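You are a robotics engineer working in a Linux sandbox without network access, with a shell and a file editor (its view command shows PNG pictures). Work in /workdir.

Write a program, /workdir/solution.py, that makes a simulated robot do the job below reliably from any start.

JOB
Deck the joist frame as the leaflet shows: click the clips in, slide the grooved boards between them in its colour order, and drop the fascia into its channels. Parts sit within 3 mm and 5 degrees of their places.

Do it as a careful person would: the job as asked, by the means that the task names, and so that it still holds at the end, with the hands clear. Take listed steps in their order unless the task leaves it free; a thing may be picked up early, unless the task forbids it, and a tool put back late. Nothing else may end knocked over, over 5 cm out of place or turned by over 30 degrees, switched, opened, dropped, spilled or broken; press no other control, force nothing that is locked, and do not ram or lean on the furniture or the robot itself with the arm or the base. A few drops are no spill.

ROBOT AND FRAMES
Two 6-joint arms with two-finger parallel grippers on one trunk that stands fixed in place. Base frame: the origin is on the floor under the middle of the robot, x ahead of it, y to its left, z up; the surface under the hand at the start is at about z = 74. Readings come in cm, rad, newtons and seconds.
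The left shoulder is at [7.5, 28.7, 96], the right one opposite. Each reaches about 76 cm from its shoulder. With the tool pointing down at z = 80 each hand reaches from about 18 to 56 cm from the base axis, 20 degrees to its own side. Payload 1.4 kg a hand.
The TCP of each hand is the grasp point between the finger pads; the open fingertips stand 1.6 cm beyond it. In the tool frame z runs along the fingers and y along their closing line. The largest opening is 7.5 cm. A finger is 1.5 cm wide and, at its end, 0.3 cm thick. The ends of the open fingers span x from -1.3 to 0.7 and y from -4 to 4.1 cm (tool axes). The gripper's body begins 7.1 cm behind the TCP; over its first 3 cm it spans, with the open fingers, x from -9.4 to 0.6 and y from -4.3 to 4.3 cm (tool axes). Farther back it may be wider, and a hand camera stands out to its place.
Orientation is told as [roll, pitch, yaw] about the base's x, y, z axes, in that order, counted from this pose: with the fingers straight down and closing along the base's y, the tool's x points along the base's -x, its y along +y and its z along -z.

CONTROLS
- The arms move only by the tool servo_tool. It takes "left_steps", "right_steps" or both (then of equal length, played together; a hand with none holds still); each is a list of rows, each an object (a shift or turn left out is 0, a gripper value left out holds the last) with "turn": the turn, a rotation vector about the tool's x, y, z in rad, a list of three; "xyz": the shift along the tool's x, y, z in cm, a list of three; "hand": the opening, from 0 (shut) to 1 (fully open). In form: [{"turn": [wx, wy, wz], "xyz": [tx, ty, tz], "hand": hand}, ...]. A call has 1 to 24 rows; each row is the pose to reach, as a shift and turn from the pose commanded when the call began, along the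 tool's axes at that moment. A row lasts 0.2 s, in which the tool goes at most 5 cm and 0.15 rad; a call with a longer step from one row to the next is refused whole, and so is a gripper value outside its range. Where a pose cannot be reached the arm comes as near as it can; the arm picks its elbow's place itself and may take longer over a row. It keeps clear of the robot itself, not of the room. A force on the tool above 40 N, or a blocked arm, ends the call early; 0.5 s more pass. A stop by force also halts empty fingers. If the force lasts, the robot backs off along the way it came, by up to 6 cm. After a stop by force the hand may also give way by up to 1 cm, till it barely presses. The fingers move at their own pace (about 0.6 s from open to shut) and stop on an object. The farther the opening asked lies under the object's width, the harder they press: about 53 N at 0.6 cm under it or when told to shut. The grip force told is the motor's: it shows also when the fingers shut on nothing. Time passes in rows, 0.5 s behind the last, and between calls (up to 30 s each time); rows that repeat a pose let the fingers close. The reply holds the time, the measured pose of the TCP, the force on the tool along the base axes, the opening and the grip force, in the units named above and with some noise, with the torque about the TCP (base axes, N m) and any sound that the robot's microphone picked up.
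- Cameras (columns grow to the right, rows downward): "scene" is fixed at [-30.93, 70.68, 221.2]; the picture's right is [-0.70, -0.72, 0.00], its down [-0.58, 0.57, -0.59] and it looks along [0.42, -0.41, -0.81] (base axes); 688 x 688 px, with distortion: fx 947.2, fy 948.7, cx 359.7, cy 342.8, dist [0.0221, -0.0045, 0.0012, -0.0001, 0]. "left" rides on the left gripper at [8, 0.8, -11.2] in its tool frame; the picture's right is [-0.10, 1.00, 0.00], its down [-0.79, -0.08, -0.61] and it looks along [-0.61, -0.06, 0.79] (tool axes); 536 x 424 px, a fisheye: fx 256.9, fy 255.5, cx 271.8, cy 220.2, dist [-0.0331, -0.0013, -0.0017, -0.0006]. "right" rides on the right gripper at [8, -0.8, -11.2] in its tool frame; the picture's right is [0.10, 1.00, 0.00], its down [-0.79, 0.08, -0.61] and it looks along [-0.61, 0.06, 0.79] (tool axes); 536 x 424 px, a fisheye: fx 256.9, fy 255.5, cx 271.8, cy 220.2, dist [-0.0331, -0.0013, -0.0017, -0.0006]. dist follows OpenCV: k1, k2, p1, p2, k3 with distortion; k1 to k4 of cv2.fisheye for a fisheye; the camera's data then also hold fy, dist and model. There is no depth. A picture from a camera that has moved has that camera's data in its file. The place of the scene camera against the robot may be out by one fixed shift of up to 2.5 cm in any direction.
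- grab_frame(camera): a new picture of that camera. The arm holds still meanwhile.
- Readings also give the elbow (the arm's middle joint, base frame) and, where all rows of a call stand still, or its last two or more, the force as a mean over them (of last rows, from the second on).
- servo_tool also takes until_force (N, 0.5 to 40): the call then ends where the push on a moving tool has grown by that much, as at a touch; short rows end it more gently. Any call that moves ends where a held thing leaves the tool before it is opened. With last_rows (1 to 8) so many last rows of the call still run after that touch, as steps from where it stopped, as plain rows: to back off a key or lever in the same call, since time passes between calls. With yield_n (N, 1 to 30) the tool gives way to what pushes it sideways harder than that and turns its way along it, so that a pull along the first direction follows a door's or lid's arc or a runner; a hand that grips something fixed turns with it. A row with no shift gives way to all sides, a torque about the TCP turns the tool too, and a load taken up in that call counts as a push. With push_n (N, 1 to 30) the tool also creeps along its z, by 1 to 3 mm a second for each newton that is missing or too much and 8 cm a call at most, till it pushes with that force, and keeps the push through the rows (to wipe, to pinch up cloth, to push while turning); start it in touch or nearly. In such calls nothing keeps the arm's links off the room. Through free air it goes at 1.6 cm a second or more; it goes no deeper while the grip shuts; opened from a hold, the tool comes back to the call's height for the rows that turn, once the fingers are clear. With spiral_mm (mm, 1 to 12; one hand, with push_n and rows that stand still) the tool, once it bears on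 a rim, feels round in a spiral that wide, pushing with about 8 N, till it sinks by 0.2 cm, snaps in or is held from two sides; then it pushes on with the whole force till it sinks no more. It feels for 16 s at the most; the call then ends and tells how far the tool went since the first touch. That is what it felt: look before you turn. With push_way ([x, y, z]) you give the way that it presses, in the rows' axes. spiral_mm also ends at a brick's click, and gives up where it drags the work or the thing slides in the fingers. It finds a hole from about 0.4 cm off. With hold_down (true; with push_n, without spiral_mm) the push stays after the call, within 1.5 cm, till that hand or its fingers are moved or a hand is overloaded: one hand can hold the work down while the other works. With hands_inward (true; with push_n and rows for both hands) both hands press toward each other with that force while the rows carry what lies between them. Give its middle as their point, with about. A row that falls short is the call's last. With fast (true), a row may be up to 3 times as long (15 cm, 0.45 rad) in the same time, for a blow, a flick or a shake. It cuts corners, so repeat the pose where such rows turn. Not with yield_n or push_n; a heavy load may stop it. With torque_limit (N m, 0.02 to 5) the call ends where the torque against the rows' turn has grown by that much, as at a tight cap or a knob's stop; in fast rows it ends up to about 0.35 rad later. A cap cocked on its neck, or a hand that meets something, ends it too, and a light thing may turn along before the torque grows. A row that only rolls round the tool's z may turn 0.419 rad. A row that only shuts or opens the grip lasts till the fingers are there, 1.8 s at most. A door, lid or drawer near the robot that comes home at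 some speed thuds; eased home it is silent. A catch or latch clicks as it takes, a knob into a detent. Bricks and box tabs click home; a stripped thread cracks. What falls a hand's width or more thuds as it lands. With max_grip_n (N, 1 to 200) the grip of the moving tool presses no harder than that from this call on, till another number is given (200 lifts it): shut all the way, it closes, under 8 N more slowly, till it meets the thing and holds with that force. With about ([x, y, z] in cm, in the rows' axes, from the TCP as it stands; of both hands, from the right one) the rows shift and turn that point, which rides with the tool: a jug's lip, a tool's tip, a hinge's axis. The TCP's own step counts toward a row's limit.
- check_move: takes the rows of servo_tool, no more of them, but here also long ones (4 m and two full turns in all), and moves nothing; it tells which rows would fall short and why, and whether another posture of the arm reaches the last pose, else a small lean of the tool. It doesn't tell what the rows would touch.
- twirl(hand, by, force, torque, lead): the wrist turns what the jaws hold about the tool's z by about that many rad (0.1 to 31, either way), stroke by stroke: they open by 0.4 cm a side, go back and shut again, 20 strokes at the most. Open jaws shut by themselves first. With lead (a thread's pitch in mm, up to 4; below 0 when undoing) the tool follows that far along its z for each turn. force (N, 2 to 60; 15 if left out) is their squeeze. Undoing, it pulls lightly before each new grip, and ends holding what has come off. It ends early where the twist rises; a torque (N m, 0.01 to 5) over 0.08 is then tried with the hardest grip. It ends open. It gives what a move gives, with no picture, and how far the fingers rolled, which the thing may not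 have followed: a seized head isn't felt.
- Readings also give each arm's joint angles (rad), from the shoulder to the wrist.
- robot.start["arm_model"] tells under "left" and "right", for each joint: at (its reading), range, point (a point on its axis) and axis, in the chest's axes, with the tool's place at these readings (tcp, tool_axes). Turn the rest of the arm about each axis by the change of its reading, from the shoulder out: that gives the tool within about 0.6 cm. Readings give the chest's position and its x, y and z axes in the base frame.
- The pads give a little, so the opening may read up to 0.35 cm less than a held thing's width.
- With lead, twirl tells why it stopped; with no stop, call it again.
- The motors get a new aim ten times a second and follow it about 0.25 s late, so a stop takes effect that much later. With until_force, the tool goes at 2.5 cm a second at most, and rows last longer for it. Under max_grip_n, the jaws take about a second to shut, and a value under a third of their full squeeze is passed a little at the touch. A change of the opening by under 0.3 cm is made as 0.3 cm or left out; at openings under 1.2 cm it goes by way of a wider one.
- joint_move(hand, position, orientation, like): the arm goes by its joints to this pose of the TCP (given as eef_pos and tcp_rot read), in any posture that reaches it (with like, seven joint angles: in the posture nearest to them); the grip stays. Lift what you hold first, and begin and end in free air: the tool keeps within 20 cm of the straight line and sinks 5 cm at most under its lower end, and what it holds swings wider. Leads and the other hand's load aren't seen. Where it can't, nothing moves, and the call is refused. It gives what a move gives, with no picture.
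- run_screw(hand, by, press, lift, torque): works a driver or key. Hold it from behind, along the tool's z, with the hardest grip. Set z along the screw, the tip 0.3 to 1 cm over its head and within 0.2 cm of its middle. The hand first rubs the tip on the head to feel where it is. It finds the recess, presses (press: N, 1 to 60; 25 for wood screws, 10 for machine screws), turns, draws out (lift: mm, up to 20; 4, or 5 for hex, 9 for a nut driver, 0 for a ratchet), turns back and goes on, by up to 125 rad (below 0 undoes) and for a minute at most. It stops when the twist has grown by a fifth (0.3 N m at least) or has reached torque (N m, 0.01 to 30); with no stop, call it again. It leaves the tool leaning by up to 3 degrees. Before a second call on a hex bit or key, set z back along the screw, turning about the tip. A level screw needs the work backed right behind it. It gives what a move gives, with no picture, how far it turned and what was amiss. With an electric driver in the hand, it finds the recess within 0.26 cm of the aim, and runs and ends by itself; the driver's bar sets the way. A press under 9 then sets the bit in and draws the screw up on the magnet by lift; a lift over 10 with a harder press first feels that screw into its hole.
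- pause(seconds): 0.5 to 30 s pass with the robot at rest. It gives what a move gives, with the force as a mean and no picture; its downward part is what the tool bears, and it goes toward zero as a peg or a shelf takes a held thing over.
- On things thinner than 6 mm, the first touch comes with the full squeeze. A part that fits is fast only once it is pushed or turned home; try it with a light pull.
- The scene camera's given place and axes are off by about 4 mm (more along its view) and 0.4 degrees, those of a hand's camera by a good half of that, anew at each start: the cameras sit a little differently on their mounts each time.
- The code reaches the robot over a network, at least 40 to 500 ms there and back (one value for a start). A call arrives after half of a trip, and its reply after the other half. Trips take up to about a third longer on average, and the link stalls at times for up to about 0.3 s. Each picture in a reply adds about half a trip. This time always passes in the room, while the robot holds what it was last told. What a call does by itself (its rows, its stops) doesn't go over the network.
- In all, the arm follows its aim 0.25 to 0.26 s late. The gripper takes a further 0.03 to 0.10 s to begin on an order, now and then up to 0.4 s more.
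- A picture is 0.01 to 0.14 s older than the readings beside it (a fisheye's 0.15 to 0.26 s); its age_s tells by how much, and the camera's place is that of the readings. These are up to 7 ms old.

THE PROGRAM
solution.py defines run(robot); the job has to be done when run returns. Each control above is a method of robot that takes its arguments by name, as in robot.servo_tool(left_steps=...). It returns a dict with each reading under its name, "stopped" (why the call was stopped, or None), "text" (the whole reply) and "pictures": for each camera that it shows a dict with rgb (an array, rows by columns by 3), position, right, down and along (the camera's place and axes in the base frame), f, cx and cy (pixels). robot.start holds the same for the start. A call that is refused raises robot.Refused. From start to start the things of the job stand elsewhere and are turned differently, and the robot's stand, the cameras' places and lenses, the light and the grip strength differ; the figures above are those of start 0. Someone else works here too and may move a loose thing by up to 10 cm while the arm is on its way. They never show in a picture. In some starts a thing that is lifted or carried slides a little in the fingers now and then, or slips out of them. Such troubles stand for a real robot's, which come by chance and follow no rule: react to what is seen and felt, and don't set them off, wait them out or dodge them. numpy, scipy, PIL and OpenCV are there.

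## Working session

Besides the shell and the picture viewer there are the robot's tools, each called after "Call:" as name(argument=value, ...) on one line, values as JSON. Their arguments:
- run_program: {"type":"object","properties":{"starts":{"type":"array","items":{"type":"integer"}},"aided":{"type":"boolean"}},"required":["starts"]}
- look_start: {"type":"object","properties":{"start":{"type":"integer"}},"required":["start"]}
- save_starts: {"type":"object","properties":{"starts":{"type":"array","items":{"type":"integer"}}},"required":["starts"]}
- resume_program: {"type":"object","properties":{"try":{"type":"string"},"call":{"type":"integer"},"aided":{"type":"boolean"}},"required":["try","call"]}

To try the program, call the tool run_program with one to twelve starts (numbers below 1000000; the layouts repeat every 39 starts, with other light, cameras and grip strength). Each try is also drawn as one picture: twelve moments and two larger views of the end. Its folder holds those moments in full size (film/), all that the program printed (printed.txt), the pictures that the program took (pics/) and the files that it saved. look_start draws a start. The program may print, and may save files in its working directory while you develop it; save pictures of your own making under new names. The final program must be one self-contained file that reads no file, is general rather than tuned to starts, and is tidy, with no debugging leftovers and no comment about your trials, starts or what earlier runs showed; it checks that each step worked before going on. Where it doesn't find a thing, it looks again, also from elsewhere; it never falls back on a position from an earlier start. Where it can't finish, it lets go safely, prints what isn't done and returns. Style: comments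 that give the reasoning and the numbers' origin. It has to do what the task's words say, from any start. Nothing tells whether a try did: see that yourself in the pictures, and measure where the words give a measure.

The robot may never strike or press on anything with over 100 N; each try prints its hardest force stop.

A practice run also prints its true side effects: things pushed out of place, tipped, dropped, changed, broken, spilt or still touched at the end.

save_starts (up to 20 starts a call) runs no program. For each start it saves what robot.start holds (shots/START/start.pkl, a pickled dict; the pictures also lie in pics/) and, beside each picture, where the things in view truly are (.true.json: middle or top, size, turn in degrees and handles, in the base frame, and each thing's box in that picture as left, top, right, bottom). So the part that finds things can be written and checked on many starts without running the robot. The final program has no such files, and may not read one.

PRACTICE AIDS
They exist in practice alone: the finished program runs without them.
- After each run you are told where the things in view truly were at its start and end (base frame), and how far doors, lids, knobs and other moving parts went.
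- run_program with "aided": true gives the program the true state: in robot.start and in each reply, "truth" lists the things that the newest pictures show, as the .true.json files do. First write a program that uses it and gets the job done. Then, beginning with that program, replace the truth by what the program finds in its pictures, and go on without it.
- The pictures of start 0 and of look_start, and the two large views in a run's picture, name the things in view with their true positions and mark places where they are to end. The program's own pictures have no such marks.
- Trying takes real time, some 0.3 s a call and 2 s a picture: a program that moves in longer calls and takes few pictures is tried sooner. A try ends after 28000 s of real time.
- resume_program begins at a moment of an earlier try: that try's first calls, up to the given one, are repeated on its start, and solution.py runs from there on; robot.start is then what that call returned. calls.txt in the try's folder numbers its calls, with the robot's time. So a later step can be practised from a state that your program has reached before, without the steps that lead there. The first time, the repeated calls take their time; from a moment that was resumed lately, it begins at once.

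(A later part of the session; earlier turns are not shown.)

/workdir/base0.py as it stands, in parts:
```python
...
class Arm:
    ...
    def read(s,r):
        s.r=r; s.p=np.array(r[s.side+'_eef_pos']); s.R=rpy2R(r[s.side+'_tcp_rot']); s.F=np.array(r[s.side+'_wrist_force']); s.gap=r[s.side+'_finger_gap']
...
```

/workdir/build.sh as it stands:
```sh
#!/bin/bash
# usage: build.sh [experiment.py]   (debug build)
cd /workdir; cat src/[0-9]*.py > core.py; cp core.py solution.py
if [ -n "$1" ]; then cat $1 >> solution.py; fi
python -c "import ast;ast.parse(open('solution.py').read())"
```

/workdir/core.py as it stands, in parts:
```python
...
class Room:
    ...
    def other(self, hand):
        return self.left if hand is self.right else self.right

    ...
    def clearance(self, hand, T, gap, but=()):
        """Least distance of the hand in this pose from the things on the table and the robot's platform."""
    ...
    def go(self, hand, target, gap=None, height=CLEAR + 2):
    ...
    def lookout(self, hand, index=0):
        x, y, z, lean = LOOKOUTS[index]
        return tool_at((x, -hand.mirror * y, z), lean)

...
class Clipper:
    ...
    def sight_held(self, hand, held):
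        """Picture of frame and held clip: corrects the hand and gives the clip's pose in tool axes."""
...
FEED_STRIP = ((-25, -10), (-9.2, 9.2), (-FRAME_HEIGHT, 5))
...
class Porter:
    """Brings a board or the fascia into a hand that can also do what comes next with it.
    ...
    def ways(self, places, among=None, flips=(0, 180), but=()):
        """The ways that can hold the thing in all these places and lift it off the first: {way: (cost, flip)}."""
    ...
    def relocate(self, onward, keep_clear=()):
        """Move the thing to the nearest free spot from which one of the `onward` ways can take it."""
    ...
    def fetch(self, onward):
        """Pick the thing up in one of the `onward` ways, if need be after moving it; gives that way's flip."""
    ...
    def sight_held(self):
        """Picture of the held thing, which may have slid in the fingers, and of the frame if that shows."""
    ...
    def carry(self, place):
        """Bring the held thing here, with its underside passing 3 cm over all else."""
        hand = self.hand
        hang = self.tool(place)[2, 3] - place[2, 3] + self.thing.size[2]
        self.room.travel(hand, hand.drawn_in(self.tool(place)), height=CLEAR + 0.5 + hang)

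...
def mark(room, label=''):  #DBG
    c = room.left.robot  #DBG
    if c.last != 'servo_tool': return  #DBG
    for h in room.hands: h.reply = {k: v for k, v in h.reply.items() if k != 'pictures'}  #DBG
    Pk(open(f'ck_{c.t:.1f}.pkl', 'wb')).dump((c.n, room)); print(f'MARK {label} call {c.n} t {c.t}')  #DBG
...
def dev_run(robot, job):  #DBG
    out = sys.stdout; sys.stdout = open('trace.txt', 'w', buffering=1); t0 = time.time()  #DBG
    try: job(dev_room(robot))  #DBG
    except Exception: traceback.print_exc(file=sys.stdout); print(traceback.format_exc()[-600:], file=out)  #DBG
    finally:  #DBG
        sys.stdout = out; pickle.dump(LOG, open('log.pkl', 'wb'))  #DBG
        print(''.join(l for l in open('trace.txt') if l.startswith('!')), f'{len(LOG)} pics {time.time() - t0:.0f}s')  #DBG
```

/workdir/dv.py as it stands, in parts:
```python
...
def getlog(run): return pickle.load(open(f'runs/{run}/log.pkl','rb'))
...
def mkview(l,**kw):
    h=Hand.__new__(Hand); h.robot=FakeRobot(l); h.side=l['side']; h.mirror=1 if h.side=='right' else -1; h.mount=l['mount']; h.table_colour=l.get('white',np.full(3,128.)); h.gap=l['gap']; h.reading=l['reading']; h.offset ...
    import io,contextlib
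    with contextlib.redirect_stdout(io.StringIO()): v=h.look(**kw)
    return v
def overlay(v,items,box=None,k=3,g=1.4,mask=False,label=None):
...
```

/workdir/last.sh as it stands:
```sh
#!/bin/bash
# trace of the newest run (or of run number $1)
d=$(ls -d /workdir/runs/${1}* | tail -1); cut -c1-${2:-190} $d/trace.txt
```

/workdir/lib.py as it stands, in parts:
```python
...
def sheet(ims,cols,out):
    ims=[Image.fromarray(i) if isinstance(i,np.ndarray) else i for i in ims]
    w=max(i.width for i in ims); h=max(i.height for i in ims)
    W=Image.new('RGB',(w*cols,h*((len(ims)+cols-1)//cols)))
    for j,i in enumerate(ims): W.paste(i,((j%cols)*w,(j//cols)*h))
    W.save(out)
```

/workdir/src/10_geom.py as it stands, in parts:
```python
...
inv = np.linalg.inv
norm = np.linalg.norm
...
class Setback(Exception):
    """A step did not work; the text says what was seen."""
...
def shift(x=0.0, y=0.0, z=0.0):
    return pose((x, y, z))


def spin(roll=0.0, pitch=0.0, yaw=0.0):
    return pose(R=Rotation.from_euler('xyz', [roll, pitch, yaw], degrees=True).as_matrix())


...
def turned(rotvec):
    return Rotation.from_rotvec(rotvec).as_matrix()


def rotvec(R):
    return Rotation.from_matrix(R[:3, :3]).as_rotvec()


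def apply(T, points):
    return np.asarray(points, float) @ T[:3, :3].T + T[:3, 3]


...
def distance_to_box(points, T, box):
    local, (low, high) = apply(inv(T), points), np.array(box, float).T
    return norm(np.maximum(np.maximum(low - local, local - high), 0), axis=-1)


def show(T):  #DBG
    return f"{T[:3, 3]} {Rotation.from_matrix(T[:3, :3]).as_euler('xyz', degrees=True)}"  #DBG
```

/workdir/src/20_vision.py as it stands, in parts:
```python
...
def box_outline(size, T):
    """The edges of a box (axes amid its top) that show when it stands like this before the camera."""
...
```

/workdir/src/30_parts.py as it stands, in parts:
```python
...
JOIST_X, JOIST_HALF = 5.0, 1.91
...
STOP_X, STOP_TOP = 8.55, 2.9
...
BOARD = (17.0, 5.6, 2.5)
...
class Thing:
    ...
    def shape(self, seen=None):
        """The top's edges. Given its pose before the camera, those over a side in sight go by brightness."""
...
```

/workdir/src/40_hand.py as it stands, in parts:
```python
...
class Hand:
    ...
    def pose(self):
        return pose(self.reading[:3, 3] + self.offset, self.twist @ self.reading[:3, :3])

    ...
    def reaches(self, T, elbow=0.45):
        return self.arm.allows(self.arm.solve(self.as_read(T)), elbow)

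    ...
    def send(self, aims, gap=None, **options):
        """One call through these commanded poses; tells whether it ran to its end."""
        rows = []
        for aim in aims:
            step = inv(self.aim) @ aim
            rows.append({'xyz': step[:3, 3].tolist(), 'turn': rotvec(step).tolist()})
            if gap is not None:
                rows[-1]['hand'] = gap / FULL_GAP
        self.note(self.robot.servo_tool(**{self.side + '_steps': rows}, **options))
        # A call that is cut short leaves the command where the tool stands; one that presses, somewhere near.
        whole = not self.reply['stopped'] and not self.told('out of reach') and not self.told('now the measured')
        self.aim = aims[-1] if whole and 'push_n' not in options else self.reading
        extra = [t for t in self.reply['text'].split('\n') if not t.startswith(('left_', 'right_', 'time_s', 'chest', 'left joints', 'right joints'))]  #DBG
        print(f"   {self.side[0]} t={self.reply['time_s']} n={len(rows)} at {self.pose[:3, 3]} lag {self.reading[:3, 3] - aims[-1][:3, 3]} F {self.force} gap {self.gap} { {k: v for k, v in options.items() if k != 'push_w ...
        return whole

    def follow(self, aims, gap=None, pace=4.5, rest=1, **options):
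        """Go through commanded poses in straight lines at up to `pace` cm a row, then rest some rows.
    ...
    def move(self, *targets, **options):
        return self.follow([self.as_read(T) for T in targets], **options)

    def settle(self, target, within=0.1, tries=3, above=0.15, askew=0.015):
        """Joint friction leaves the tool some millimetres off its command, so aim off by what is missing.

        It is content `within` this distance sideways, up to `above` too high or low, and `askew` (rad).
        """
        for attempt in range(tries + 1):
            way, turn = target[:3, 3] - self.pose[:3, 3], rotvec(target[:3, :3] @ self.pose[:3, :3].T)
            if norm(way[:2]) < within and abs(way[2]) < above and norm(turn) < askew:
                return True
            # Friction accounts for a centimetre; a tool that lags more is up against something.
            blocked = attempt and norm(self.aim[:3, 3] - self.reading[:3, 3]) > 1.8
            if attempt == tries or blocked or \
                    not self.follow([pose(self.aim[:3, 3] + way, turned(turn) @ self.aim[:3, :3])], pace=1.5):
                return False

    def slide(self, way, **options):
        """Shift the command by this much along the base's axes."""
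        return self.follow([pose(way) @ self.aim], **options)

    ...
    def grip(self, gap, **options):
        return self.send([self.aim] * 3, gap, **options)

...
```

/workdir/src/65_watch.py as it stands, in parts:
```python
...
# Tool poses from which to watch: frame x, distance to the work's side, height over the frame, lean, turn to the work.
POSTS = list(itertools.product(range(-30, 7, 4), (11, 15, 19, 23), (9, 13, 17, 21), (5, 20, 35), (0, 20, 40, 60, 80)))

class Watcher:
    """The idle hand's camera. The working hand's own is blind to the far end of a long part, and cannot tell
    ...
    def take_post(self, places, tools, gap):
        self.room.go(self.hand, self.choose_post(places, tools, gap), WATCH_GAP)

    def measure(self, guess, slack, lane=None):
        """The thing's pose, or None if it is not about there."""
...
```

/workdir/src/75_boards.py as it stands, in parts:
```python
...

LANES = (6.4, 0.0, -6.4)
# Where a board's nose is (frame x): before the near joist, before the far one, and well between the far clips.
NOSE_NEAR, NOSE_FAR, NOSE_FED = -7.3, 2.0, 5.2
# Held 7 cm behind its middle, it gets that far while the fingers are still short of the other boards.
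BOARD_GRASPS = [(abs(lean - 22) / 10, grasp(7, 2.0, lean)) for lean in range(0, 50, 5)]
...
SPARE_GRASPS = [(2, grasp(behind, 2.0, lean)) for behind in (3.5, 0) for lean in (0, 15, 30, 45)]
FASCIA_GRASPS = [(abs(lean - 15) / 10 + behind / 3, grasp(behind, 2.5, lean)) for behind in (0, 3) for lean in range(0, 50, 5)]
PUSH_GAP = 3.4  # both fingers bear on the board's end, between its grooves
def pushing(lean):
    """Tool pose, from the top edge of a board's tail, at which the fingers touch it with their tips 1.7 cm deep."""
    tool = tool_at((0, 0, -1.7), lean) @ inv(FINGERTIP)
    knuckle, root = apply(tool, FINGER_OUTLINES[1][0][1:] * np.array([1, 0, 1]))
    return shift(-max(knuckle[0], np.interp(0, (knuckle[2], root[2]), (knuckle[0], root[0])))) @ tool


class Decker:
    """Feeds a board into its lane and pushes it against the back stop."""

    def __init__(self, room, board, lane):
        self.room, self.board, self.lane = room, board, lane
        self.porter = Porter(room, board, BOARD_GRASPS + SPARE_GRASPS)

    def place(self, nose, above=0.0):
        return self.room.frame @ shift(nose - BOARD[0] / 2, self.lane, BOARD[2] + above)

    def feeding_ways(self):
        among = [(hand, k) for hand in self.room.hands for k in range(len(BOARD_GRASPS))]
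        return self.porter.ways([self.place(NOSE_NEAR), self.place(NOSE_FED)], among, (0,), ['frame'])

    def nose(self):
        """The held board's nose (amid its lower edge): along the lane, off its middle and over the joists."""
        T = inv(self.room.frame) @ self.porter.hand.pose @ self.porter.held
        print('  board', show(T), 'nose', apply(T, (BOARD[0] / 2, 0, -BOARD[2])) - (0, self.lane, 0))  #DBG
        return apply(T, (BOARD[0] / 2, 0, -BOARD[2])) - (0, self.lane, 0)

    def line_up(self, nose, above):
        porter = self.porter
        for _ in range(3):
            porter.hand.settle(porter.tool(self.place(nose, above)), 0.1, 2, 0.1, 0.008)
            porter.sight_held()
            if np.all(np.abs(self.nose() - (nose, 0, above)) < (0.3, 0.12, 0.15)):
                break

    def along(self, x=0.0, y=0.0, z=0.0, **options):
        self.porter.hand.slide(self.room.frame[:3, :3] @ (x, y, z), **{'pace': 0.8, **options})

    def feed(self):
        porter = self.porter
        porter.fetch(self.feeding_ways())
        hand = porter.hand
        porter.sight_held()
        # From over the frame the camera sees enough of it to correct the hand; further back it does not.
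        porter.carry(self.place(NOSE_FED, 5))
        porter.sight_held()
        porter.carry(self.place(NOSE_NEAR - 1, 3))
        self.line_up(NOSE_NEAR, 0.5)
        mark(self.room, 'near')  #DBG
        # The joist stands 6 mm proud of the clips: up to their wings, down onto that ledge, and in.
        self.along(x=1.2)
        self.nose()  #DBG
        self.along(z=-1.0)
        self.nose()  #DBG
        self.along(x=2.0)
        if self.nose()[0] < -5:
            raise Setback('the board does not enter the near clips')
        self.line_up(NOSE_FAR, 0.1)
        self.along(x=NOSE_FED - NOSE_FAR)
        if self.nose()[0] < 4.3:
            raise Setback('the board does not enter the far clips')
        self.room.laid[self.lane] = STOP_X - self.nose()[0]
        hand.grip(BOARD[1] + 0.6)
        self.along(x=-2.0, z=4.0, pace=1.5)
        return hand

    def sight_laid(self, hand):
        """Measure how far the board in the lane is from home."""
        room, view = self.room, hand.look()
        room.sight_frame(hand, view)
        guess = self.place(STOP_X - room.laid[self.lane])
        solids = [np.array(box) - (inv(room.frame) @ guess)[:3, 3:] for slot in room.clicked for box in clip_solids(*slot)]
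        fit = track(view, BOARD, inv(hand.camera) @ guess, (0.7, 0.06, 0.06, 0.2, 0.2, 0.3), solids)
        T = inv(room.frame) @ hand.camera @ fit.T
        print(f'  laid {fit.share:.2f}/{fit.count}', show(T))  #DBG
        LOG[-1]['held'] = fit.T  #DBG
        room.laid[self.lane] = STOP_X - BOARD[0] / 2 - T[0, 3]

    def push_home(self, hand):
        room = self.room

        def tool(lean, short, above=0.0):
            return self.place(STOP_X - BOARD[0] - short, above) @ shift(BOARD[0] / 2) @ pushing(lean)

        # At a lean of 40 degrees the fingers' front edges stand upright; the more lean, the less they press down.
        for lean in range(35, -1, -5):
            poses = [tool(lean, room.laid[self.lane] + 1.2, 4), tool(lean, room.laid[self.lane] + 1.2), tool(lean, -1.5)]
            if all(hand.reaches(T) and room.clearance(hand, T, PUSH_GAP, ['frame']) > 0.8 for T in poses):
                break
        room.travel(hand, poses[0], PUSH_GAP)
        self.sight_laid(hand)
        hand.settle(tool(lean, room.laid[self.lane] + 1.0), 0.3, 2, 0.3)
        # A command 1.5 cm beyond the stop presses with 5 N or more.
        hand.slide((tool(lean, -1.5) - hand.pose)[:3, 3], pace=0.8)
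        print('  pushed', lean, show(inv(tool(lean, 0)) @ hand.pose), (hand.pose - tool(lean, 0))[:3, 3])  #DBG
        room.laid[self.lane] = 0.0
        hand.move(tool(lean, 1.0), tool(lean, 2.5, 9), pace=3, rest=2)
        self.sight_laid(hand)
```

View /workdir/start0/pics/000_scene.png

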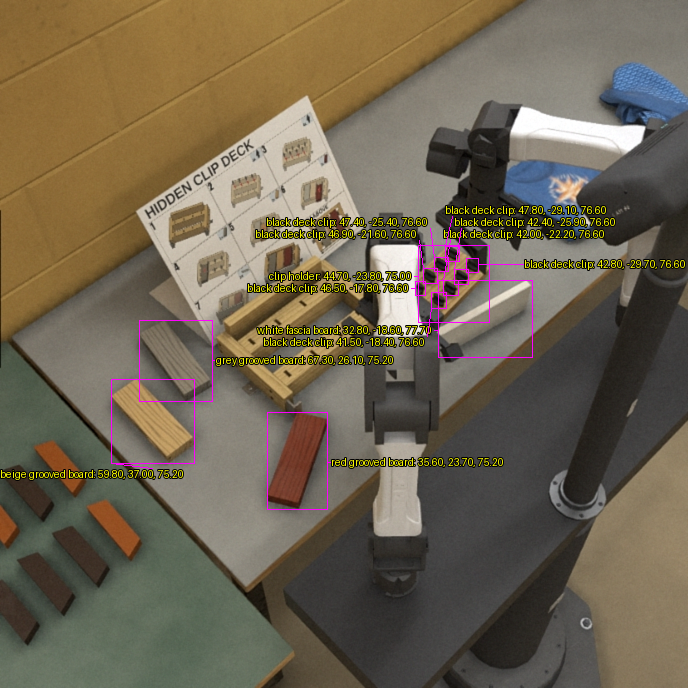

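```bash
cd /workdir && ./last.sh 014 200 | tail -70; ls runs/014_start4; cat vw.py; cat t1.py t3.py
```

```text
RELOCATE fascia right 3 [-24.  -27.    2.5] [ 0.  0. 90.]
   r t=349.8 n=20 at [36.65  7.46 93.15] lag [ 0.28 -0.11  0.15] F [-0.2 -1.   0.2] gap 3.56  
   pic 0 right
   frame 1.00/166 offset [-0.12  0.38 -0.13] twist [ 0.55 -1.64 -0.48]
   r t=352.4 n=9 at [27.6  -7.01 86.84] lag [-0.01  0.19 -0.36] F [ 0.4  0.4 -0.5] gap 3.56  
   pic 1 right
   frame 0.99/179 offset [-0.22  0.34  0.16] twist [ 0.65 -2.01 -0.09]
   fascia 0.80/113 like 0.90
   at [27.41 -7.74 81.5 ] [ 0.   0.  90.3] twist [ 0.65 -2.01 -0.09]
   r t=354.2 n=5 at [27.58 -7.49 84.55] lag [ 0.16  0.28 -0.01] F [-0.3  0.4  0. ] gap 3.56  
   r t=355.2 n=2 at [27.4  -7.63 84.2 ] lag [ 0.16  0.22 -0.01] F [0.1 0.  1. ] gap 3.56  
   pic 2 right
   frame 0.95/169 offset [-0.19  0.28  0.23] twist [ 0.57 -2.03 -0.32]
   fascia 0.82/117 like 0.84
   at [27.34 -7.61 81.5 ] [ 0.    0.   90.08] twist [ 0.57 -2.03 -0.32]
   r t=357.0 n=5 at [27.45 -7.54 80.76] lag [0.27 0.13 0.05] F [-0.4  0.3  1. ] gap 3.56  
  grasp off [-0.09 -0.11  0.05] [-0.09  0.05  0.01]
   r t=358.4 n=3 at [27.37 -7.55 80.64] lag [ 0.19  0.12 -0.07] F [ 0.3 -0.9 -0.2] gap 1.57  
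   r t=359.8 n=4 at [27.11 -7.88 83.04] lag [-0.07 -0.21 -0.67] F [-0.5 -0.1 -2.6] gap 1.57  
   r t=362.8 n=12 at [ 29.09 -17.19  83.57] lag [-0.18 -0.16 -0.19] F [-0.6  0.6  0. ] gap 1.56  
   r t=364.0 n=3 at [ 29.26 -16.87  81.7 ] lag [-0.19 -0.   -0.25] F [ 0.6  0.1 -0.9] gap 1.56  
   r t=365.8 n=6 at [ 29.23 -16.89  80.47] lag [-0.22 -0.02  0.26] F [-1.6 -0.8  5.4] gap 1.56  
  put [ 0.14  0.04 -0.29] [ 0.02 -0.05  0.19]
   r t=367.6 n=3 at [ 29.23 -16.92  80.49] lag [-0.22 -0.05  0.28] F [ 0.  -0.5 -0.3] gap 3.56  
   r t=369.6 n=7 at [ 29.41 -16.81  84.72] lag [-0.04  0.06 -0.49] F [ 0.1 -0.6 -0.9] gap 3.56  
MARK fascia aside call 247 t 369.6
FETCH grey board left 3 (0.7, 0) (0.7, 0)
   r t=374.5 n=21 at [ 30.94 -26.78 101.68] lag [-0.06  0.22 -0.32] F [-0.5  0.1 -0.9] gap 3.56  
   l t=377.7 n=13 at [48.44 31.01 82.12] lag [ 0.19  0.12 -0.08] F [0.6 0.3 0.8] gap 7.09  
   pic 3 left
   grey board 0.86/134 like 0.84
   at [55.   32.24 76.5 ] [ 0.    0.   11.83] twist [-1.3  -1.99 -0.78]
   l t=379.5 n=5 at [48.4  30.83 79.4 ] lag [0.28 0.11 0.12] F [-0.1 -0.1  0.7] gap 7.09  
   pic 4 left
   grey board 0.83/134 like 0.58
   at [55.03 32.07 76.5 ] [ 0.    0.   12.03] twist [-1.57 -2.02 -0.77]
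   l t=381.3 n=5 at [48.23 30.75 76.2 ] lag [0.16 0.21 0.13] F [ 0.6 -0.2  0.8] gap 7.09  
  grasp off [-0.09  0.12 -0.  ] [-0.19  0.07 -0.04]
   l t=382.7 n=3 at [48.26 30.75 76.15] lag [0.19 0.21 0.08] F [-0.2 -0.4  0.7] gap 5.56  
   l t=384.1 n=4 at [47.4  30.74 78.01] lag [-0.67  0.2  -1.06] F [ 0.6  0.1 -1.8] gap 5.56  
   pic 5 left
   held 0.86/96 moved [ 0.2  -0.09  0.11] [ 0.01 -1.53 -0.31]
   frame 0.90/89 offset [-0.17  0.08  0.26] twist [-1.5  -1.34 -0.94]
   l t=387.3 n=12 at [42.53 16.64 86.01] lag [-0.27  0.28 -0.27] F [ 1.  -0.2  0. ] gap 5.56  
   pic 6 left
   held 0.89/99 moved [ 0.01 -0.02 -0.03] [-0.02  0.04 -0.17]
   frame 0.99/92 offset [ 0.05 -0.15  0.17] twist [-1.47 -1.39 -0.68]
   l t=390.0 n=9 at [29.03 16.58 84.02] lag [-0.27  0.23 -0.29] F [-0.2 -0.6 -0.2] gap 5.56  
   l t=391.4 n=4 at [30.05 16.4  81.76] lag [-0.51  0.28 -0.34] F [-1.   0.  -0.7] gap 5.56  
   l t=392.4 n=2 at [30.19 16.37 81.73] lag [-0.62  0.31 -0.41] F [-0.7  0.9 -0.5] gap 5.56  
   pic 7 left
   held 0.92/96 moved [-0.04  0.02  0.05] [-0.1   0.05  0.01]
   frame 0.93/15 offset [ 0.05 -0.15  0.17] twist [-1.47 -1.39 -0.68]
  board [-15.95   6.46   2.97] [-0.04  0.03  0.21] nose [-7.45  0.09  0.47]
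   l t=394.1 n=4 at [31.52 16.34 81.79] lag [-0.49  0.28 -0.35] F [-0.9  0.2 -0.8] gap 5.56  
  board [-14.62   6.43   3.08] [-0.04 -0.37  0.22] nose [-6.1   0.06  0.64]
   l t=395.2 n=3 at [31.8  16.2  81.17] lag [-0.21  0.14  0.03] F [-1.1  0.9  1.3] gap 5.56  
  board [-14.34   6.29   2.51] [-0.26 -0.77  0.18] nose [-5.81 -0.1   0.13]
   l t=396.8 n=5 at [31.95 16.47 81.13] lag [-2.06  0.4  -0.01] F [-6.9  0.4  2.4] gap 5.56  
  board [-14.18   6.41   2.08] [ 0.49  2.35 -0.99] nose [-5.79 -0.11 -0.76]
Traceback (most recent call last):
  File "solution.py", line 1429, in dev_run
    try: job(dev_room(robot))  #DBG
         ~~~^^^^^^^^^^^^^^^^^
  File "solution.py", line 1442, in job
    d=Decker(room,b,l); h=d.feed(); d.push_home(h); room.go(h,room.lookout(h)); mark(room,b.name)
                          ~~~~~~^^
  File "solution.py", line 1353, in feed
    raise Setback('the board does not enter the near clips')
<run_path>.Setback: the board does not enter the near clips
calls.txt
ck_369.6.pkl
film
film.png
log.pkl
pics
printed.txt
solution.py
trace.txt
import sys,pickle
from lib import *
def crops(run,idx,box=(212,130,332,250),k=4,cols=4,out='v/a.png',g=1.5):
    L=pickle.load(open(f'runs/{run}/log.pkl','rb')); ims=[]
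    for i in idx:
        im=Image.fromarray(L[i]['picture']['rgb']).crop(box).rotate(180); im=im.resize((int(im.width*k),int(im.height*k)),Image.BICUBIC)
        im=(255*(np.array(im)/255.)**(1/g)).astype(np.uint8); cv2.putText(im,str(i),(5,20),0,.7,(0,0,255),2); ims.append(im)
    sheet(ims,cols,out)
from dv import *
import time
L=getlog('013_start4'); ims=[]
F=shift(53.25,9.91,79)
held=between_pads(inv(grasp(6,2.0,20)))
for i in range(6,13):
    l=L[i]; v=mkview(l); t=time.time()
    for d in (np.eye(4),shift(.5,0,-.3)@spin(pitch=4)):
        f=track(v,BOARD,inv(l['mount'])@held@d,(0.5,0.03,0.4,0.3,3,0.3))
        E=inv(held)@l['mount']@f.T
        print(i,f'{f.share:.2f}/{f.count}',show(E),'nose',apply(E,(8.5,0,-2.5)),f'{time.time()-t:.1f}')
    ims.append(overlay(v,[(box_outline(BOARD,f.T),f.T)],(180,120,370,330),2))
sheet(ims,4,'v/a.png')
from dv import *
L=getlog('013_start4'); ims=[]
F=shift(53.25,9.91,79)
solids=[b for s in SLOTS for b in clip_solids(*s)]
for i,size,T in [(0,0,0),(1,0,0),(2,0,0),(4,1,0),(5,1,0)]:
    T=[shift(27.6,-7.37,81.5)@spin(yaw=90.6),shift(54.94,32.28,76.5)@spin(yaw=11.8)][size]; size=[(25.6,1.6,7.5),BOARD][size]
    l=L[i]; v=mkview(l); cam=L[0]['pose']@inv(L[0]['reading'])@l['reading']@l['mount'] if i<3 else l['pose']@l['mount']
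    f=search(v,frame_shape(solids),inv(cam)@F,(1,1,1,3,3,3)); c2=F@inv(f.T); print(i,'frame',f'{f.share:.2f}/{f.count}',show(inv(cam)@c2))
    for c,sl in ((c2,(1,1,.2,.5,.5,3)),(cam,(1,1,.7,2,2,4))):
        g=track(v,size,inv(c)@T,sl); print('   ',f'{g.share:.2f}/{g.count}',show(c@g.T))
        if c is c2: ims.append(overlay(v,[(box_outline(size,g.T),g.T),(frame_shape(solids),f.T)],(20,0,400,330),1.4))
sheet(ims,3,'v/b.png')
```

```bash
cd /workdir && python - <<'E'
import re
s=open('src/65_watch.py').read()
s=s.replace("POSTS = list(itertools.product(range(-30, 7, 4), (11, 15, 19, 23), (9, 13, 17, 21), (5, 20, 35), (0, 20, 40, 60, 80)))",
"POSTS = list(itertools.product(range(-22, 3, 4), (15, 19, 23), (13, 17, 21), (20, 35), (0, 20, 40, 60)))")
open('src/65_watch.py','w').write(s)
s=open('src/75_boards.py').read()
i=s.index('class Decker:')
s=s[:i]+'''class Decker:
    """Feeds a board into its lane and pushes it against the back stop."""

    def __init__(self, room, board, lane):
        self.room, self.board, self.lane = room, board, lane
        self.porter = Porter(room, board, BOARD_GRASPS + SPARE_GRASPS)
        self.watcher = None

    def place(self, nose, above=0.0, rise=0.0):
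        """The board with its nose here, rising towards it by this angle."""
        return self.room.frame @ shift(nose, self.lane, above) @ spin(pitch=-rise) @ inv(NOSE)

    def feeding_ways(self):
        among = [(hand, k) for hand in self.room.hands for k in range(len(BOARD_GRASPS))]
        return self.porter.ways([self.place(NOSE_NEAR), self.place(NOSE_FED)], among, (0,), ['frame'])

    def nose(self):
        """The held board's nose: along the lane, off its middle and over the joists."""
        T = inv(self.room.frame @ shift(y=self.lane)) @ self.porter.hand.pose @ self.porter.held @ NOSE
        print('  nose', show(T))  #DBG
        return T[:3, 3]

    def watch(self, slack=(0.3, 0.2, 0.2, 0.5, 1, 0.7)):
        porter = self.porter
        T = self.watcher.measure(porter.hand.pose @ porter.held, slack)
        if T is None:
            raise Setback(f'the {self.board.name} does not show in the fingers')
        porter.held = inv(porter.hand.pose) @ T
        return self.nose()

    def line_up(self, nose, above, rise=0.0):
        porter = self.porter
        for _ in range(3):
            porter.hand.settle(porter.tool(self.place(nose, above, rise)), 0.08, 2, 0.1, 0.01, porter.held @ NOSE)
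            self.nose()  #DBG
            if np.all(np.abs(self.watch() - (nose, 0, above)) < (0.3, 0.12, 0.2)):
                break

    def along(self, x=0.0, y=0.0, z=0.0, **options):
        self.porter.hand.slide(self.room.frame[:3, :3] @ (x, y, z), **{'pace': 0.8, **options})
        self.nose()  #DBG

    def feed(self):
        porter = self.porter
        porter.fetch(self.feeding_ways())
        hand = porter.hand
        porter.sight_held()
        # From over the frame the camera sees enough of it to correct the hand; further back it does not.
        porter.carry(self.place(NOSE_FED, 5))
        porter.sight_held()
        porter.carry(self.place(NOSE_NEAR - 1, 3))
        self.watcher = Watcher(self.room, hand, self.board)
        places = [self.place(NOSE_NEAR - 1, 3), self.place(NOSE_FED)]
        self.watcher.take_post(places, [porter.tool(place) for place in places], porter.gap)
        self.watch((0.5, 0.5, 0.5, 1, 2, 1.5))
        self.line_up(NOSE_NEAR, 0.5)
        # The joist stands 6 mm proud of the clips: up to their wings, down onto that ledge, and in.
        self.along(x=1.2)
        self.watch()  #DBG
        self.along(z=-0.9)
        self.watch()  #DBG
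        self.along(x=2.0)
        if self.watch()[0] < -5.3:
            raise Setback('the board does not enter the near clips')
        # The same at the far joist, with the nose raised: the near joist's edge is the pivot.
        self.line_up(NOSE_FAR, 0.35, 2.2)
        self.along(x=1.9)
        self.watch()  #DBG
        pivot = self.room.frame @ shift(-JOIST_X - JOIST_HALF)
        hand.follow([pivot @ spin(pitch=3) @ inv(pivot) @ hand.aim], pace=0.2)
        self.watch()  #DBG
        self.along(x=1.6)
        nose = self.watch()[0]
        if nose < 4.5:
            raise Setback('the board does not enter the far clips')
        self.room.laid[self.lane] = STOP_X - nose
        hand.grip(BOARD[1] + 0.6)
        hand.slide(self.room.frame[:3, :3] @ (-2, 0, 4), pace=1.5)
        return hand

    def sight_laid(self):
        """Measure how far the board in the lane is from home."""
        room = self.room
        T = self.watcher.measure(self.place(STOP_X - room.laid[self.lane]), (0.7, 0.06, 0.06, 0.2, 0.2, 0.3), self.lane)
        print('  laid', show(inv(room.frame) @ T))  #DBG
        room.laid[self.lane] = STOP_X - (inv(room.frame) @ T @ NOSE)[0, 3]

    def push_home(self, hand):
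        room = self.room

        def tool(lean, short, above=0.0):
            return self.place(STOP_X - BOARD[0] - short, above) @ shift(BOARD[0] / 2) @ pushing(lean)

        # At a lean of 40 degrees the fingers' front edges stand upright; the more lean, the less they press down.
        for lean in range(35, -1, -5):
            poses = [tool(lean, room.laid[self.lane] + 1.2, 4), tool(lean, room.laid[self.lane] + 1.2), tool(lean, -1.5)]
            if all(hand.reaches(T) and room.clearance(hand, T, PUSH_GAP, ['frame']) > 0.8 for T in poses):
                break
        hand.move(poses[0], gap=PUSH_GAP)
        self.sight_laid()
        hand.settle(tool(lean, room.laid[self.lane] + 1.0), 0.3, 2, 0.3)
        # A command 1.5 cm beyond the stop presses with 5 N or more.
        hand.slide((tool(lean, -1.5) - hand.pose)[:3, 3], pace=0.8)
        print('  pushed', lean, show(inv(tool(lean, 0)) @ hand.pose), (hand.pose - tool(lean, 0))[:3, 3])  #DBG
        room.laid[self.lane] = 0.0
        hand.move(tool(lean, 1.0), tool(lean, 2.5, 5), pace=3, rest=2)
        self.sight_laid()


'''
s=s.replace("LANES = (6.4, 0.0, -6.4)\n","LANES = (6.4, 0.0, -6.4)\nNOSE = shift(BOARD[0] / 2, 0, -BOARD[2])  # amid the lower edge of a board's leading end\n")
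open('src/75_boards.py','w').write(s)
s=open('src/40_hand.py').read()
s=s.replace('''    def settle(self, target, within=0.1, tries=3, above=0.15, askew=0.015):
        """Joint friction leaves the tool some millimetres off its command, so aim off by what is missing.

        It is content `within` this distance sideways, up to `above` too high or low, and `askew` (rad).
        """
        for attempt in range(tries + 1):
            way, turn = target[:3, 3] - self.pose[:3, 3], rotvec(target[:3, :3] @ self.pose[:3, :3].T)
            if norm(way[:2]) < within and abs(way[2]) < above and norm(turn) < askew:
                return True
            # Friction accounts for a centimetre; a tool that lags more is up against something.
            blocked = attempt and norm(self.aim[:3, 3] - self.reading[:3, 3]) > 1.8
            if attempt == tries or blocked or \\
                    not self.follow([pose(self.aim[:3, 3] + way, turned(turn) @ self.aim[:3, :3])], pace=1.5):
                return False
''','''    def settle(self, target, within=0.1, tries=3, above=0.15, askew=0.015, point=shift()):
        """Joint friction leaves the tool some millimetres off its command, so aim off by what is missing.

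        It is content with `point` (tool axes) `within` this distance sideways, up to `above` too high or low,
        and `askew` (rad).
        """
        for attempt in range(tries + 1):
            miss, turn = ((target - self.pose) @ point)[:3, 3], rotvec(target[:3, :3] @ self.pose[:3, :3].T)
            if norm(miss[:2]) < within and abs(miss[2]) < above and norm(turn) < askew:
                return True
            # A turn smaller than that would only be swallowed by the wrist's friction.
            turn = turned(turn * (norm(turn) >= askew))
            way = miss - (turn - np.eye(3)) @ self.pose[:3, :3] @ point[:3, 3]
            # Friction accounts for a centimetre; a tool that lags more is up against something.
            blocked = attempt and norm(self.aim[:3, 3] - self.reading[:3, 3]) > 1.8
            if attempt == tries or blocked or not self.follow([pose(self.aim[:3, 3] + way, turn @ self.aim[:3, :3])], pace=1.5):
                return False
''')
open('src/40_hand.py','w').write(s)
E
cat > x6.py <<'E'
def job(room):
    room.laid=dict(room.laid or {})
    F=Porter(room,room.fascia,FASCIA_GRASPS)
    goal=F.ways([room.frame@shift(-9.4,0,2.5)@spin(yaw=90),room.frame@shift(-9.4,0,8)@spin(yaw=90)],but=['frame'])
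    if distance_to_box(apply(room.fascia.T,room.fascia.shape().points),room.frame,FEED_STRIP).min()<2: F.relocate(goal,[FEED_STRIP])
    mark(room,'fascia aside')
    for b,l in zip((room.grey,room.beige,room.red),LANES):
        if l in room.laid: continue
        d=Decker(room,b,l); h=d.feed(); d.push_home(h)
        for k in (room.other(h),h): room.go(k,room.lookout(k))
        mark(room,b.name)
def run(robot): dev_run(robot,job)
E
./build.sh x6.py
```

```text
(no output)
```

Call:
resume_program(try="014_start4", call=247, aided=true)

```text
start 4: the program ran to its end; ended at 400 s after 16 calls; force stops 0; side effects: none; picture: runs/015_start4/film.png
truly, at the start (base frame, cm): grey grooved board middle [55.1, 32.5, 75.2], turned -78.0 degrees; beige grooved board middle [64.8, 42.7, 75.2], turned -98.0 degrees; red grooved board middle [35.0, 32.4, 75.2], turned -1.0 degrees; white fascia board middle [27.4, -7.6, 77.7], turned -90.0 degrees; black deck clip middle [49.3, -16.4, 76.6], turned -79.0 degrees; black deck clip middle [50.1, -20.2, 76.6], turned -79.0 degrees; black deck clip middle [50.8, -23.9, 76.6], turned -79.0 degrees; black deck clip middle [51.6, -27.6, 76.6], turned -79.0 degrees; black deck clip middle [54.2, -15.5, 76.6], turned -79.0 degrees; black deck clip middle [55.0, -19.2, 76.6], turned -79.0 degrees; black deck clip middle [55.7, -22.9, 76.6], turned -79.0 degrees; black deck clip middle [56.5, -26.6, 76.6], turned -79.0 degrees; folded blue t-shirt middle [44.7, -55.2, 77.1], turned -89.0 degrees; folded blue t-shirt middle [45.0, -54.8, 75.0], turned -91.0 degrees
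truly, at the end (base frame, cm): grey grooved board middle [37.0, 16.4, 75.2], turned -90.0 degrees; beige grooved board middle [64.8, 42.7, 75.2], turned -98.0 degrees; red grooved board middle [35.0, 32.4, 75.2], turned -1.0 degrees; white fascia board middle [29.4, -17.1, 77.7], turned -90.0 degrees; black deck clip middle [58.2, 19.6, 79.6], turned -90.0 degrees; black deck clip middle [58.2, 13.2, 79.6], turned -90.0 degrees; black deck clip middle [58.2, 6.8, 79.6], turned -91.0 degrees; black deck clip middle [58.2, 0.4, 79.6], turned -90.0 degrees; black deck clip middle [48.2, 19.6, 79.6], turned -90.0 degrees; black deck clip middle [48.2, 13.2, 79.6], turned -91.0 degrees; black deck clip middle [48.2, 6.8, 79.6], turned -90.0 degrees; black deck clip middle [48.2, 0.4, 79.6], turned -89.0 degrees; clip holder middle [52.0, -21.7, 75.0], turned -79.0 degrees; deck leaflet middle [80.0, 5.6, 87.3], turned -89.0 degrees
#DBG
         ~~~^^^^^^^^^^^^^^^^^
  File "solution.py", line 1563, in job
    d=Decker(room,b,l); h=d.feed(); d.push_home(h)
                          ~~~~~~^^
  File "solution.py", line 1464, in feed
    self.line_up(NOSE_NEAR, 0.5)
    ~~~~~~~~~~~~^^^^^^^^^^^^^^^^
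  File "solution.py", line 1444, in line_up
    if np.all(np.abs(self.watch() - (nose, 0, above)) < (0.3, 0.12, 0.2)):
                     ~~~~~~~~~~^^
  File "solution.py", line 1435, in watch
    raise Setback(f'the {self.board.name} does not show in the fingers')
<run_path>.Setback: the grey board does not show in the fingers

 6 pics 42s
```

```bash
cd /workdir && ./last.sh 015 200 | head -50; cat > w1.py <<'E'
from dv import *
import sys
def wv(run,idx,cols=2,k=1.6,box=(20,0,516,400),out='v/a.png'):
    L=getlog(run); ims=[]
    for i in idx:
        l=L[i]; v=mkview(l); items=[]
        if 'blocks' in l:
            v.blocks=l['blocks']; items=[(box_outline(l['size'],l['held']),l['held'])]
        ims.append(overlay(v,items,box,k,label=i))
    sheet(ims,cols,out)
if __name__=='__main__': wv(sys.argv[1],[int(a) for a in sys.argv[2:]])
E
python w1.py 015_start4 4 5
```

```text
FETCH grey board left 3 (0.7, 0) (0.7, 0)
   r t=374.9 n=21 at [ 30.89 -26.72 101.7 ] lag [-0.11  0.28 -0.3 ] F [ 0.   0.1 -0.3] gap 3.56  
   l t=378.1 n=13 at [48.49 30.95 82.09] lag [ 0.24  0.06 -0.11] F [0.5 0.3 1.2] gap 7.09  
   pic 0 left
   grey board 0.90/134 like 0.86
   at [54.99 32.29 76.5 ] [ 0.    0.   11.99] twist [-1.24 -1.98 -0.78]
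   l t=379.7 n=4 at [48.33 30.82 79.39] lag [0.26 0.02 0.08] F [-0.3 -0.6  1.4] gap 7.09  
   pic 1 left
   grey board 0.90/134 like 0.60
   at [54.99 32.28 76.5 ] [ 0.    0.   11.83] twist [-0.96 -2.21 -0.78]
   l t=381.6 n=5 at [48.26 30.93 76.25] lag [0.22 0.07 0.13] F [-1.6 -0.6  1.8] gap 7.09  
  grasp off [-0.03  0.04  0.08] [ 0.32 -0.26 -0.14]
   l t=382.9 n=3 at [48.28 30.91 76.13] lag [0.24 0.05 0.01] F [ 0.1 -0.3  1. ] gap 5.56  
   l t=384.3 n=4 at [47.46 30.97 78.07] lag [-0.58  0.11 -1.05] F [ 1.8  0.5 -2.8] gap 5.56  
   pic 2 left
   held 0.91/98 moved [0.31 0.01 0.05] [-0.06 -1.72  0.71]
   frame 0.92/91 offset [-0.19 -0.08  0.26] twist [-1.34 -1.44 -1.05]
   l t=387.7 n=12 at [42.45 16.69 85.91] lag [-0.31  0.3  -0.5 ] F [ 1.2 -1.  -0.6] gap 5.56  
   pic 3 left
   held 0.87/100 moved [ 0.   -0.02 -0.01] [-0.   -0.05  0.09]
   frame 1.00/90 offset [-0.02 -0.23  0.2 ] twist [-1.34 -1.39 -0.49]
   l t=390.4 n=9 at [29.02 16.66 84.13] lag [-0.24  0.26 -0.3 ] F [ 0.9 -0.3 -0.3] gap 5.56  
POST 0.061 apart 4.2 [ -6. -15.  17.] lean 35 yaw 20
   r t=397.9 n=14 at [47.44  1.27 96.04] lag [ 0.18 -0.04  0.04] F [-0.5  0.3 -0.1] gap 1.46  
   pic 4 right
   frame 0.99/193 offset [-0.18  0.28  0.28] twist [ 0.59 -1.75 -0.27]
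   watch 0.93/90 off [-0.35  0.2  -0.14] [ 0.31  2.01 -0.11]
  nose [-9.06  0.38  1.82] [ 0.6   3.66 -0.43]
   l t=399.6 n=4 at [31.03 16.06 82.05] lag [ 0.19  0.13 -0.08] F [-0.8 -1.2  0.9] gap 0.0  ['stopped in row 4 (left hand): the held thing left the tool; the commanded pose is now the measured one']
  nose [-6.83 -0.06  1.02] [-0.44 -1.12  0.34]
   pic 5 right
   frame 0.99/189 offset [-0.17  0.28  0.28] twist [ 0.59 -1.71 -0.27]
   watch 0.41/110 off [ 1.27 -0.13  0.19] [-0.19 -0.34 -0.32]
Traceback (most recent call last):
  File "solution.py", line 1550, in dev_run
    try: job(dev_room(robot))  #DBG
         ~~~^^^^^^^^^^^^^^^^^
  File "solution.py", line 1563, in job
    d=Decker(room,b,l); h=d.feed(); d.push_home(h)
                          ~~~~~~^^
  File "solution.py", line 1464, in feed
    self.line_up(NOSE_NEAR, 0.5)
    ~~~~~~~~~~~~^^^^^^^^^^^^^^^^
  File "solution.py", line 1444, in line_up
    if np.all(np.abs(self.watch() - (nose, 0, above)) < (0.3, 0.12, 0.2)):
                     ~~~~~~~~~~^^
  File "solution.py", line 1435, in watch
    raise Setback(f'the {self.board.name} does not show in the fingers')
<run_path>.Setback: the grey board does not show in the fingers
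```

View /workdir/v/a.png

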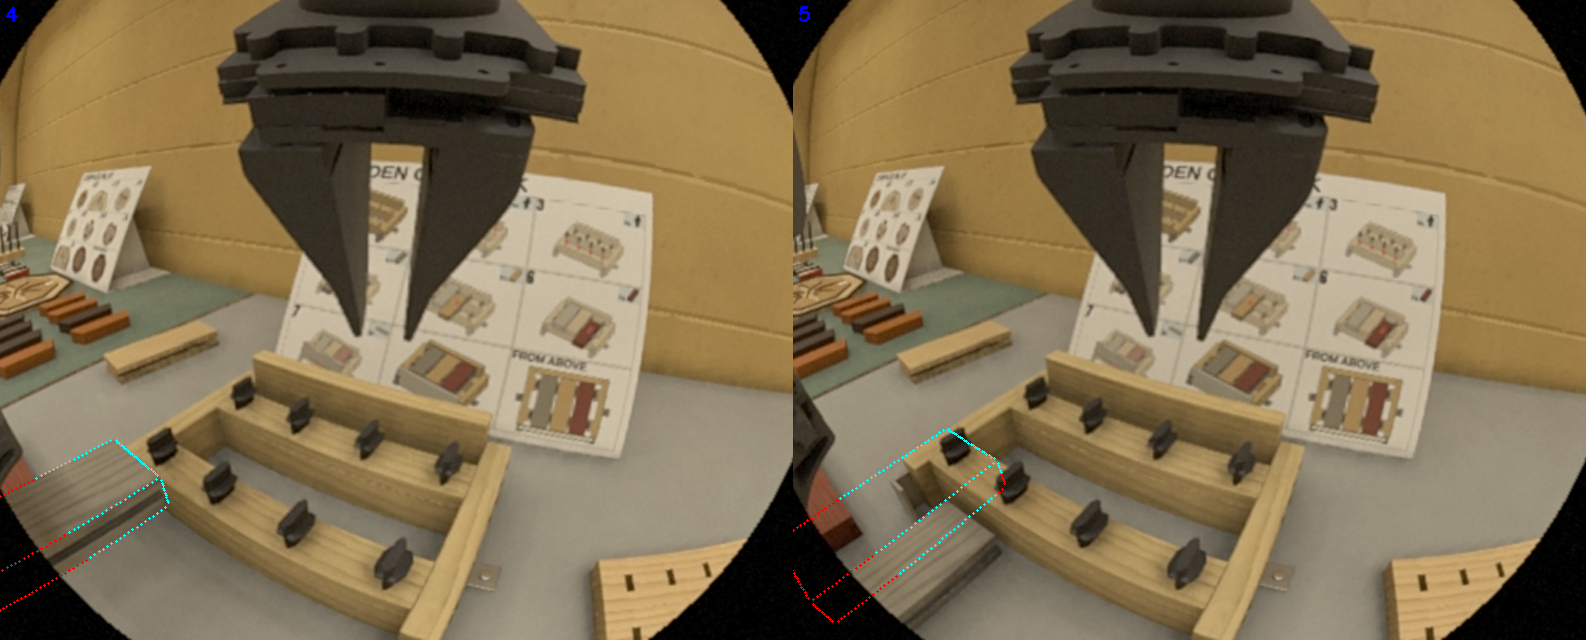

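```bash
cd /workdir && tail -18 runs/015_start4/calls.txt | cut -c1-220; ls runs/015_start4/film; python - <<'E'
from dv import *
L=getlog('015_start4'); ims=[]
for i in (2,3):
    l=L[i]; v=mkview(l)
    ims.append(overlay(v,[(box_outline(BOARD,l['held']),l['held'])],(100,0,440,330),2.2,label=i))
sheet(ims,2,'v/a.png')
E
```

```text
246 367.6 s servo_tool
247 369.6 s servo_tool
248 374.9 s servo_tool
249 378.1 s servo_tool
250 378.1 s grab_frame
251 379.7 s servo_tool
252 379.8 s grab_frame
253 381.6 s servo_tool
254 382.9 s servo_tool
255 384.3 s servo_tool
256 384.4 s grab_frame
257 387.7 s servo_tool
258 387.8 s grab_frame
259 390.4 s servo_tool
260 397.9 s servo_tool
261 397.9 s grab_frame
262 399.6 s servo_tool
263 399.7 s grab_frame
00_340s.png
01_340s.png
02_358s.png
03_358s.png
04_358s.png
05_378s.png
06_378s.png
07_400s.png
08_400s.png
09_400s.png
10_400s.png
11_400s.png
```

View /workdir/v/a.png

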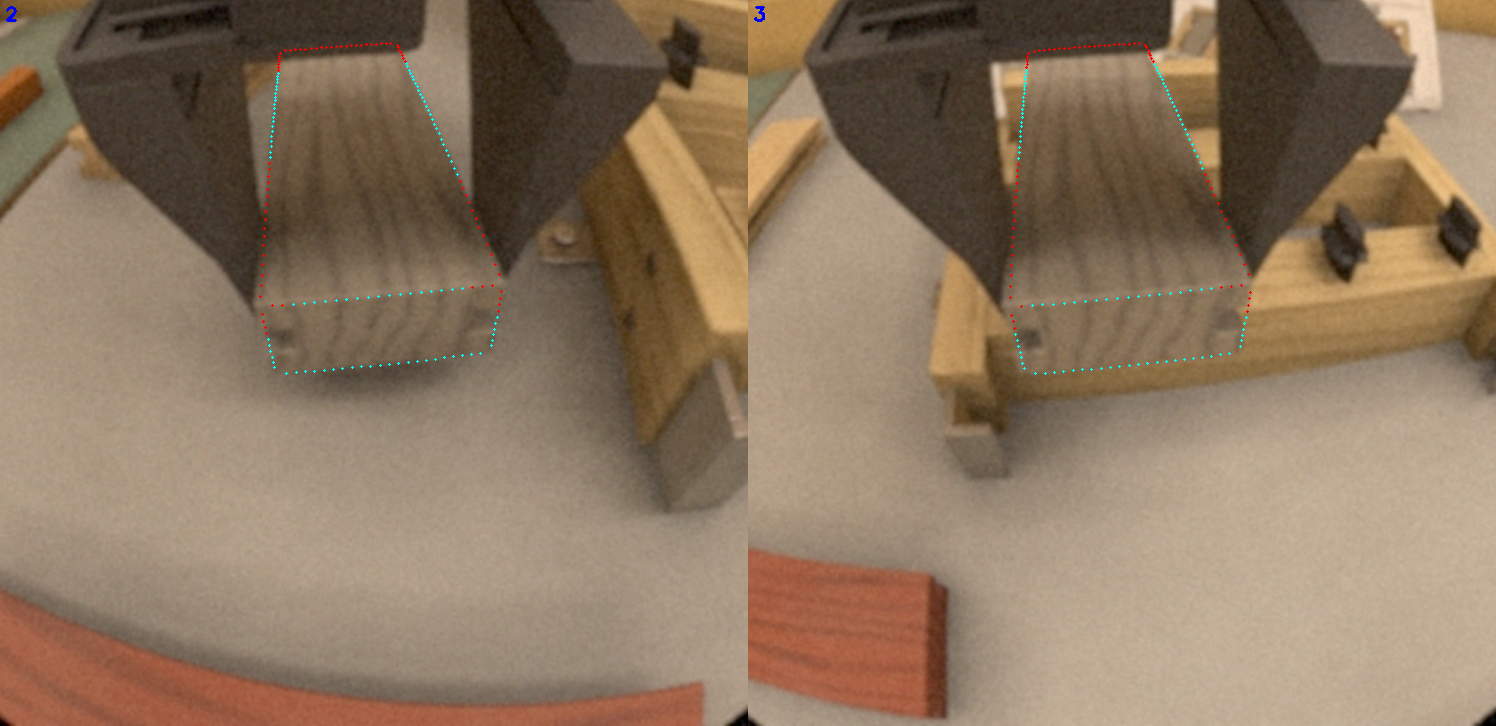

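View /workdir/runs/015_start4/film.png

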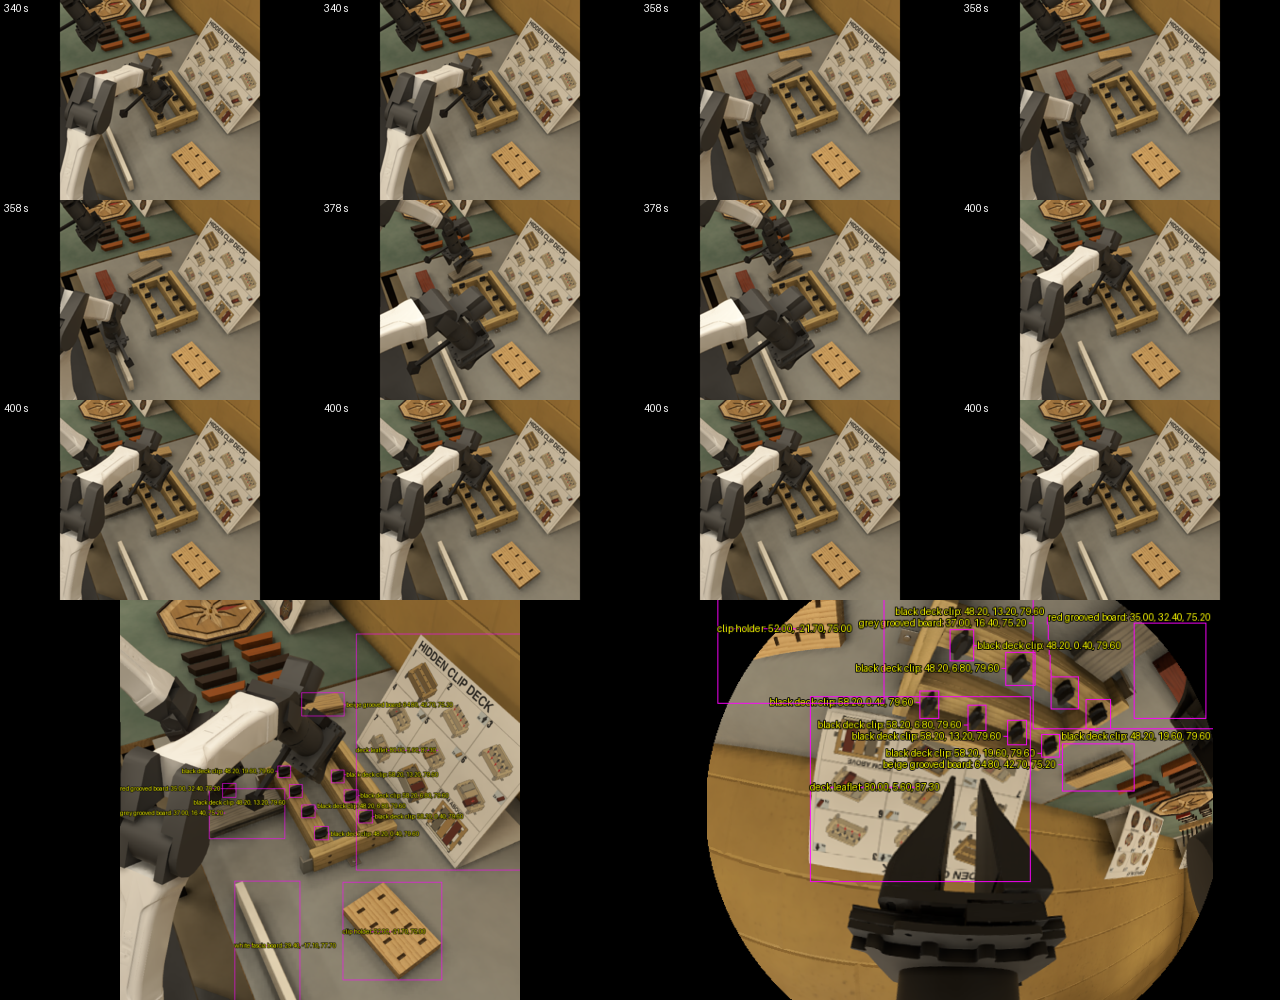

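```bash
cd /workdir && python - <<'E'
s=open('src/75_boards.py').read()
s=s.replace('''        porter.sight_held()
        # From over the frame the camera sees enough of it to correct the hand; further back it does not.
        porter.carry(self.place(NOSE_FED, 5))
        porter.sight_held()
        porter.carry(self.place(NOSE_NEAR - 1, 3))
''','''        porter.carry(self.place(NOSE_NEAR - 1, 3))
''')
open('src/75_boards.py','w').write(s)
s=open('src/40_hand.py').read()
s=s.replace('''F {self.force} gap {self.gap} {''','''F {self.force} gap {self.gap}/{self.reply[self.side + '_gripper_force']:.0f} {''')
open('src/40_hand.py','w').write(s)
E
./build.sh x6.py
```

```text
(no output)
```

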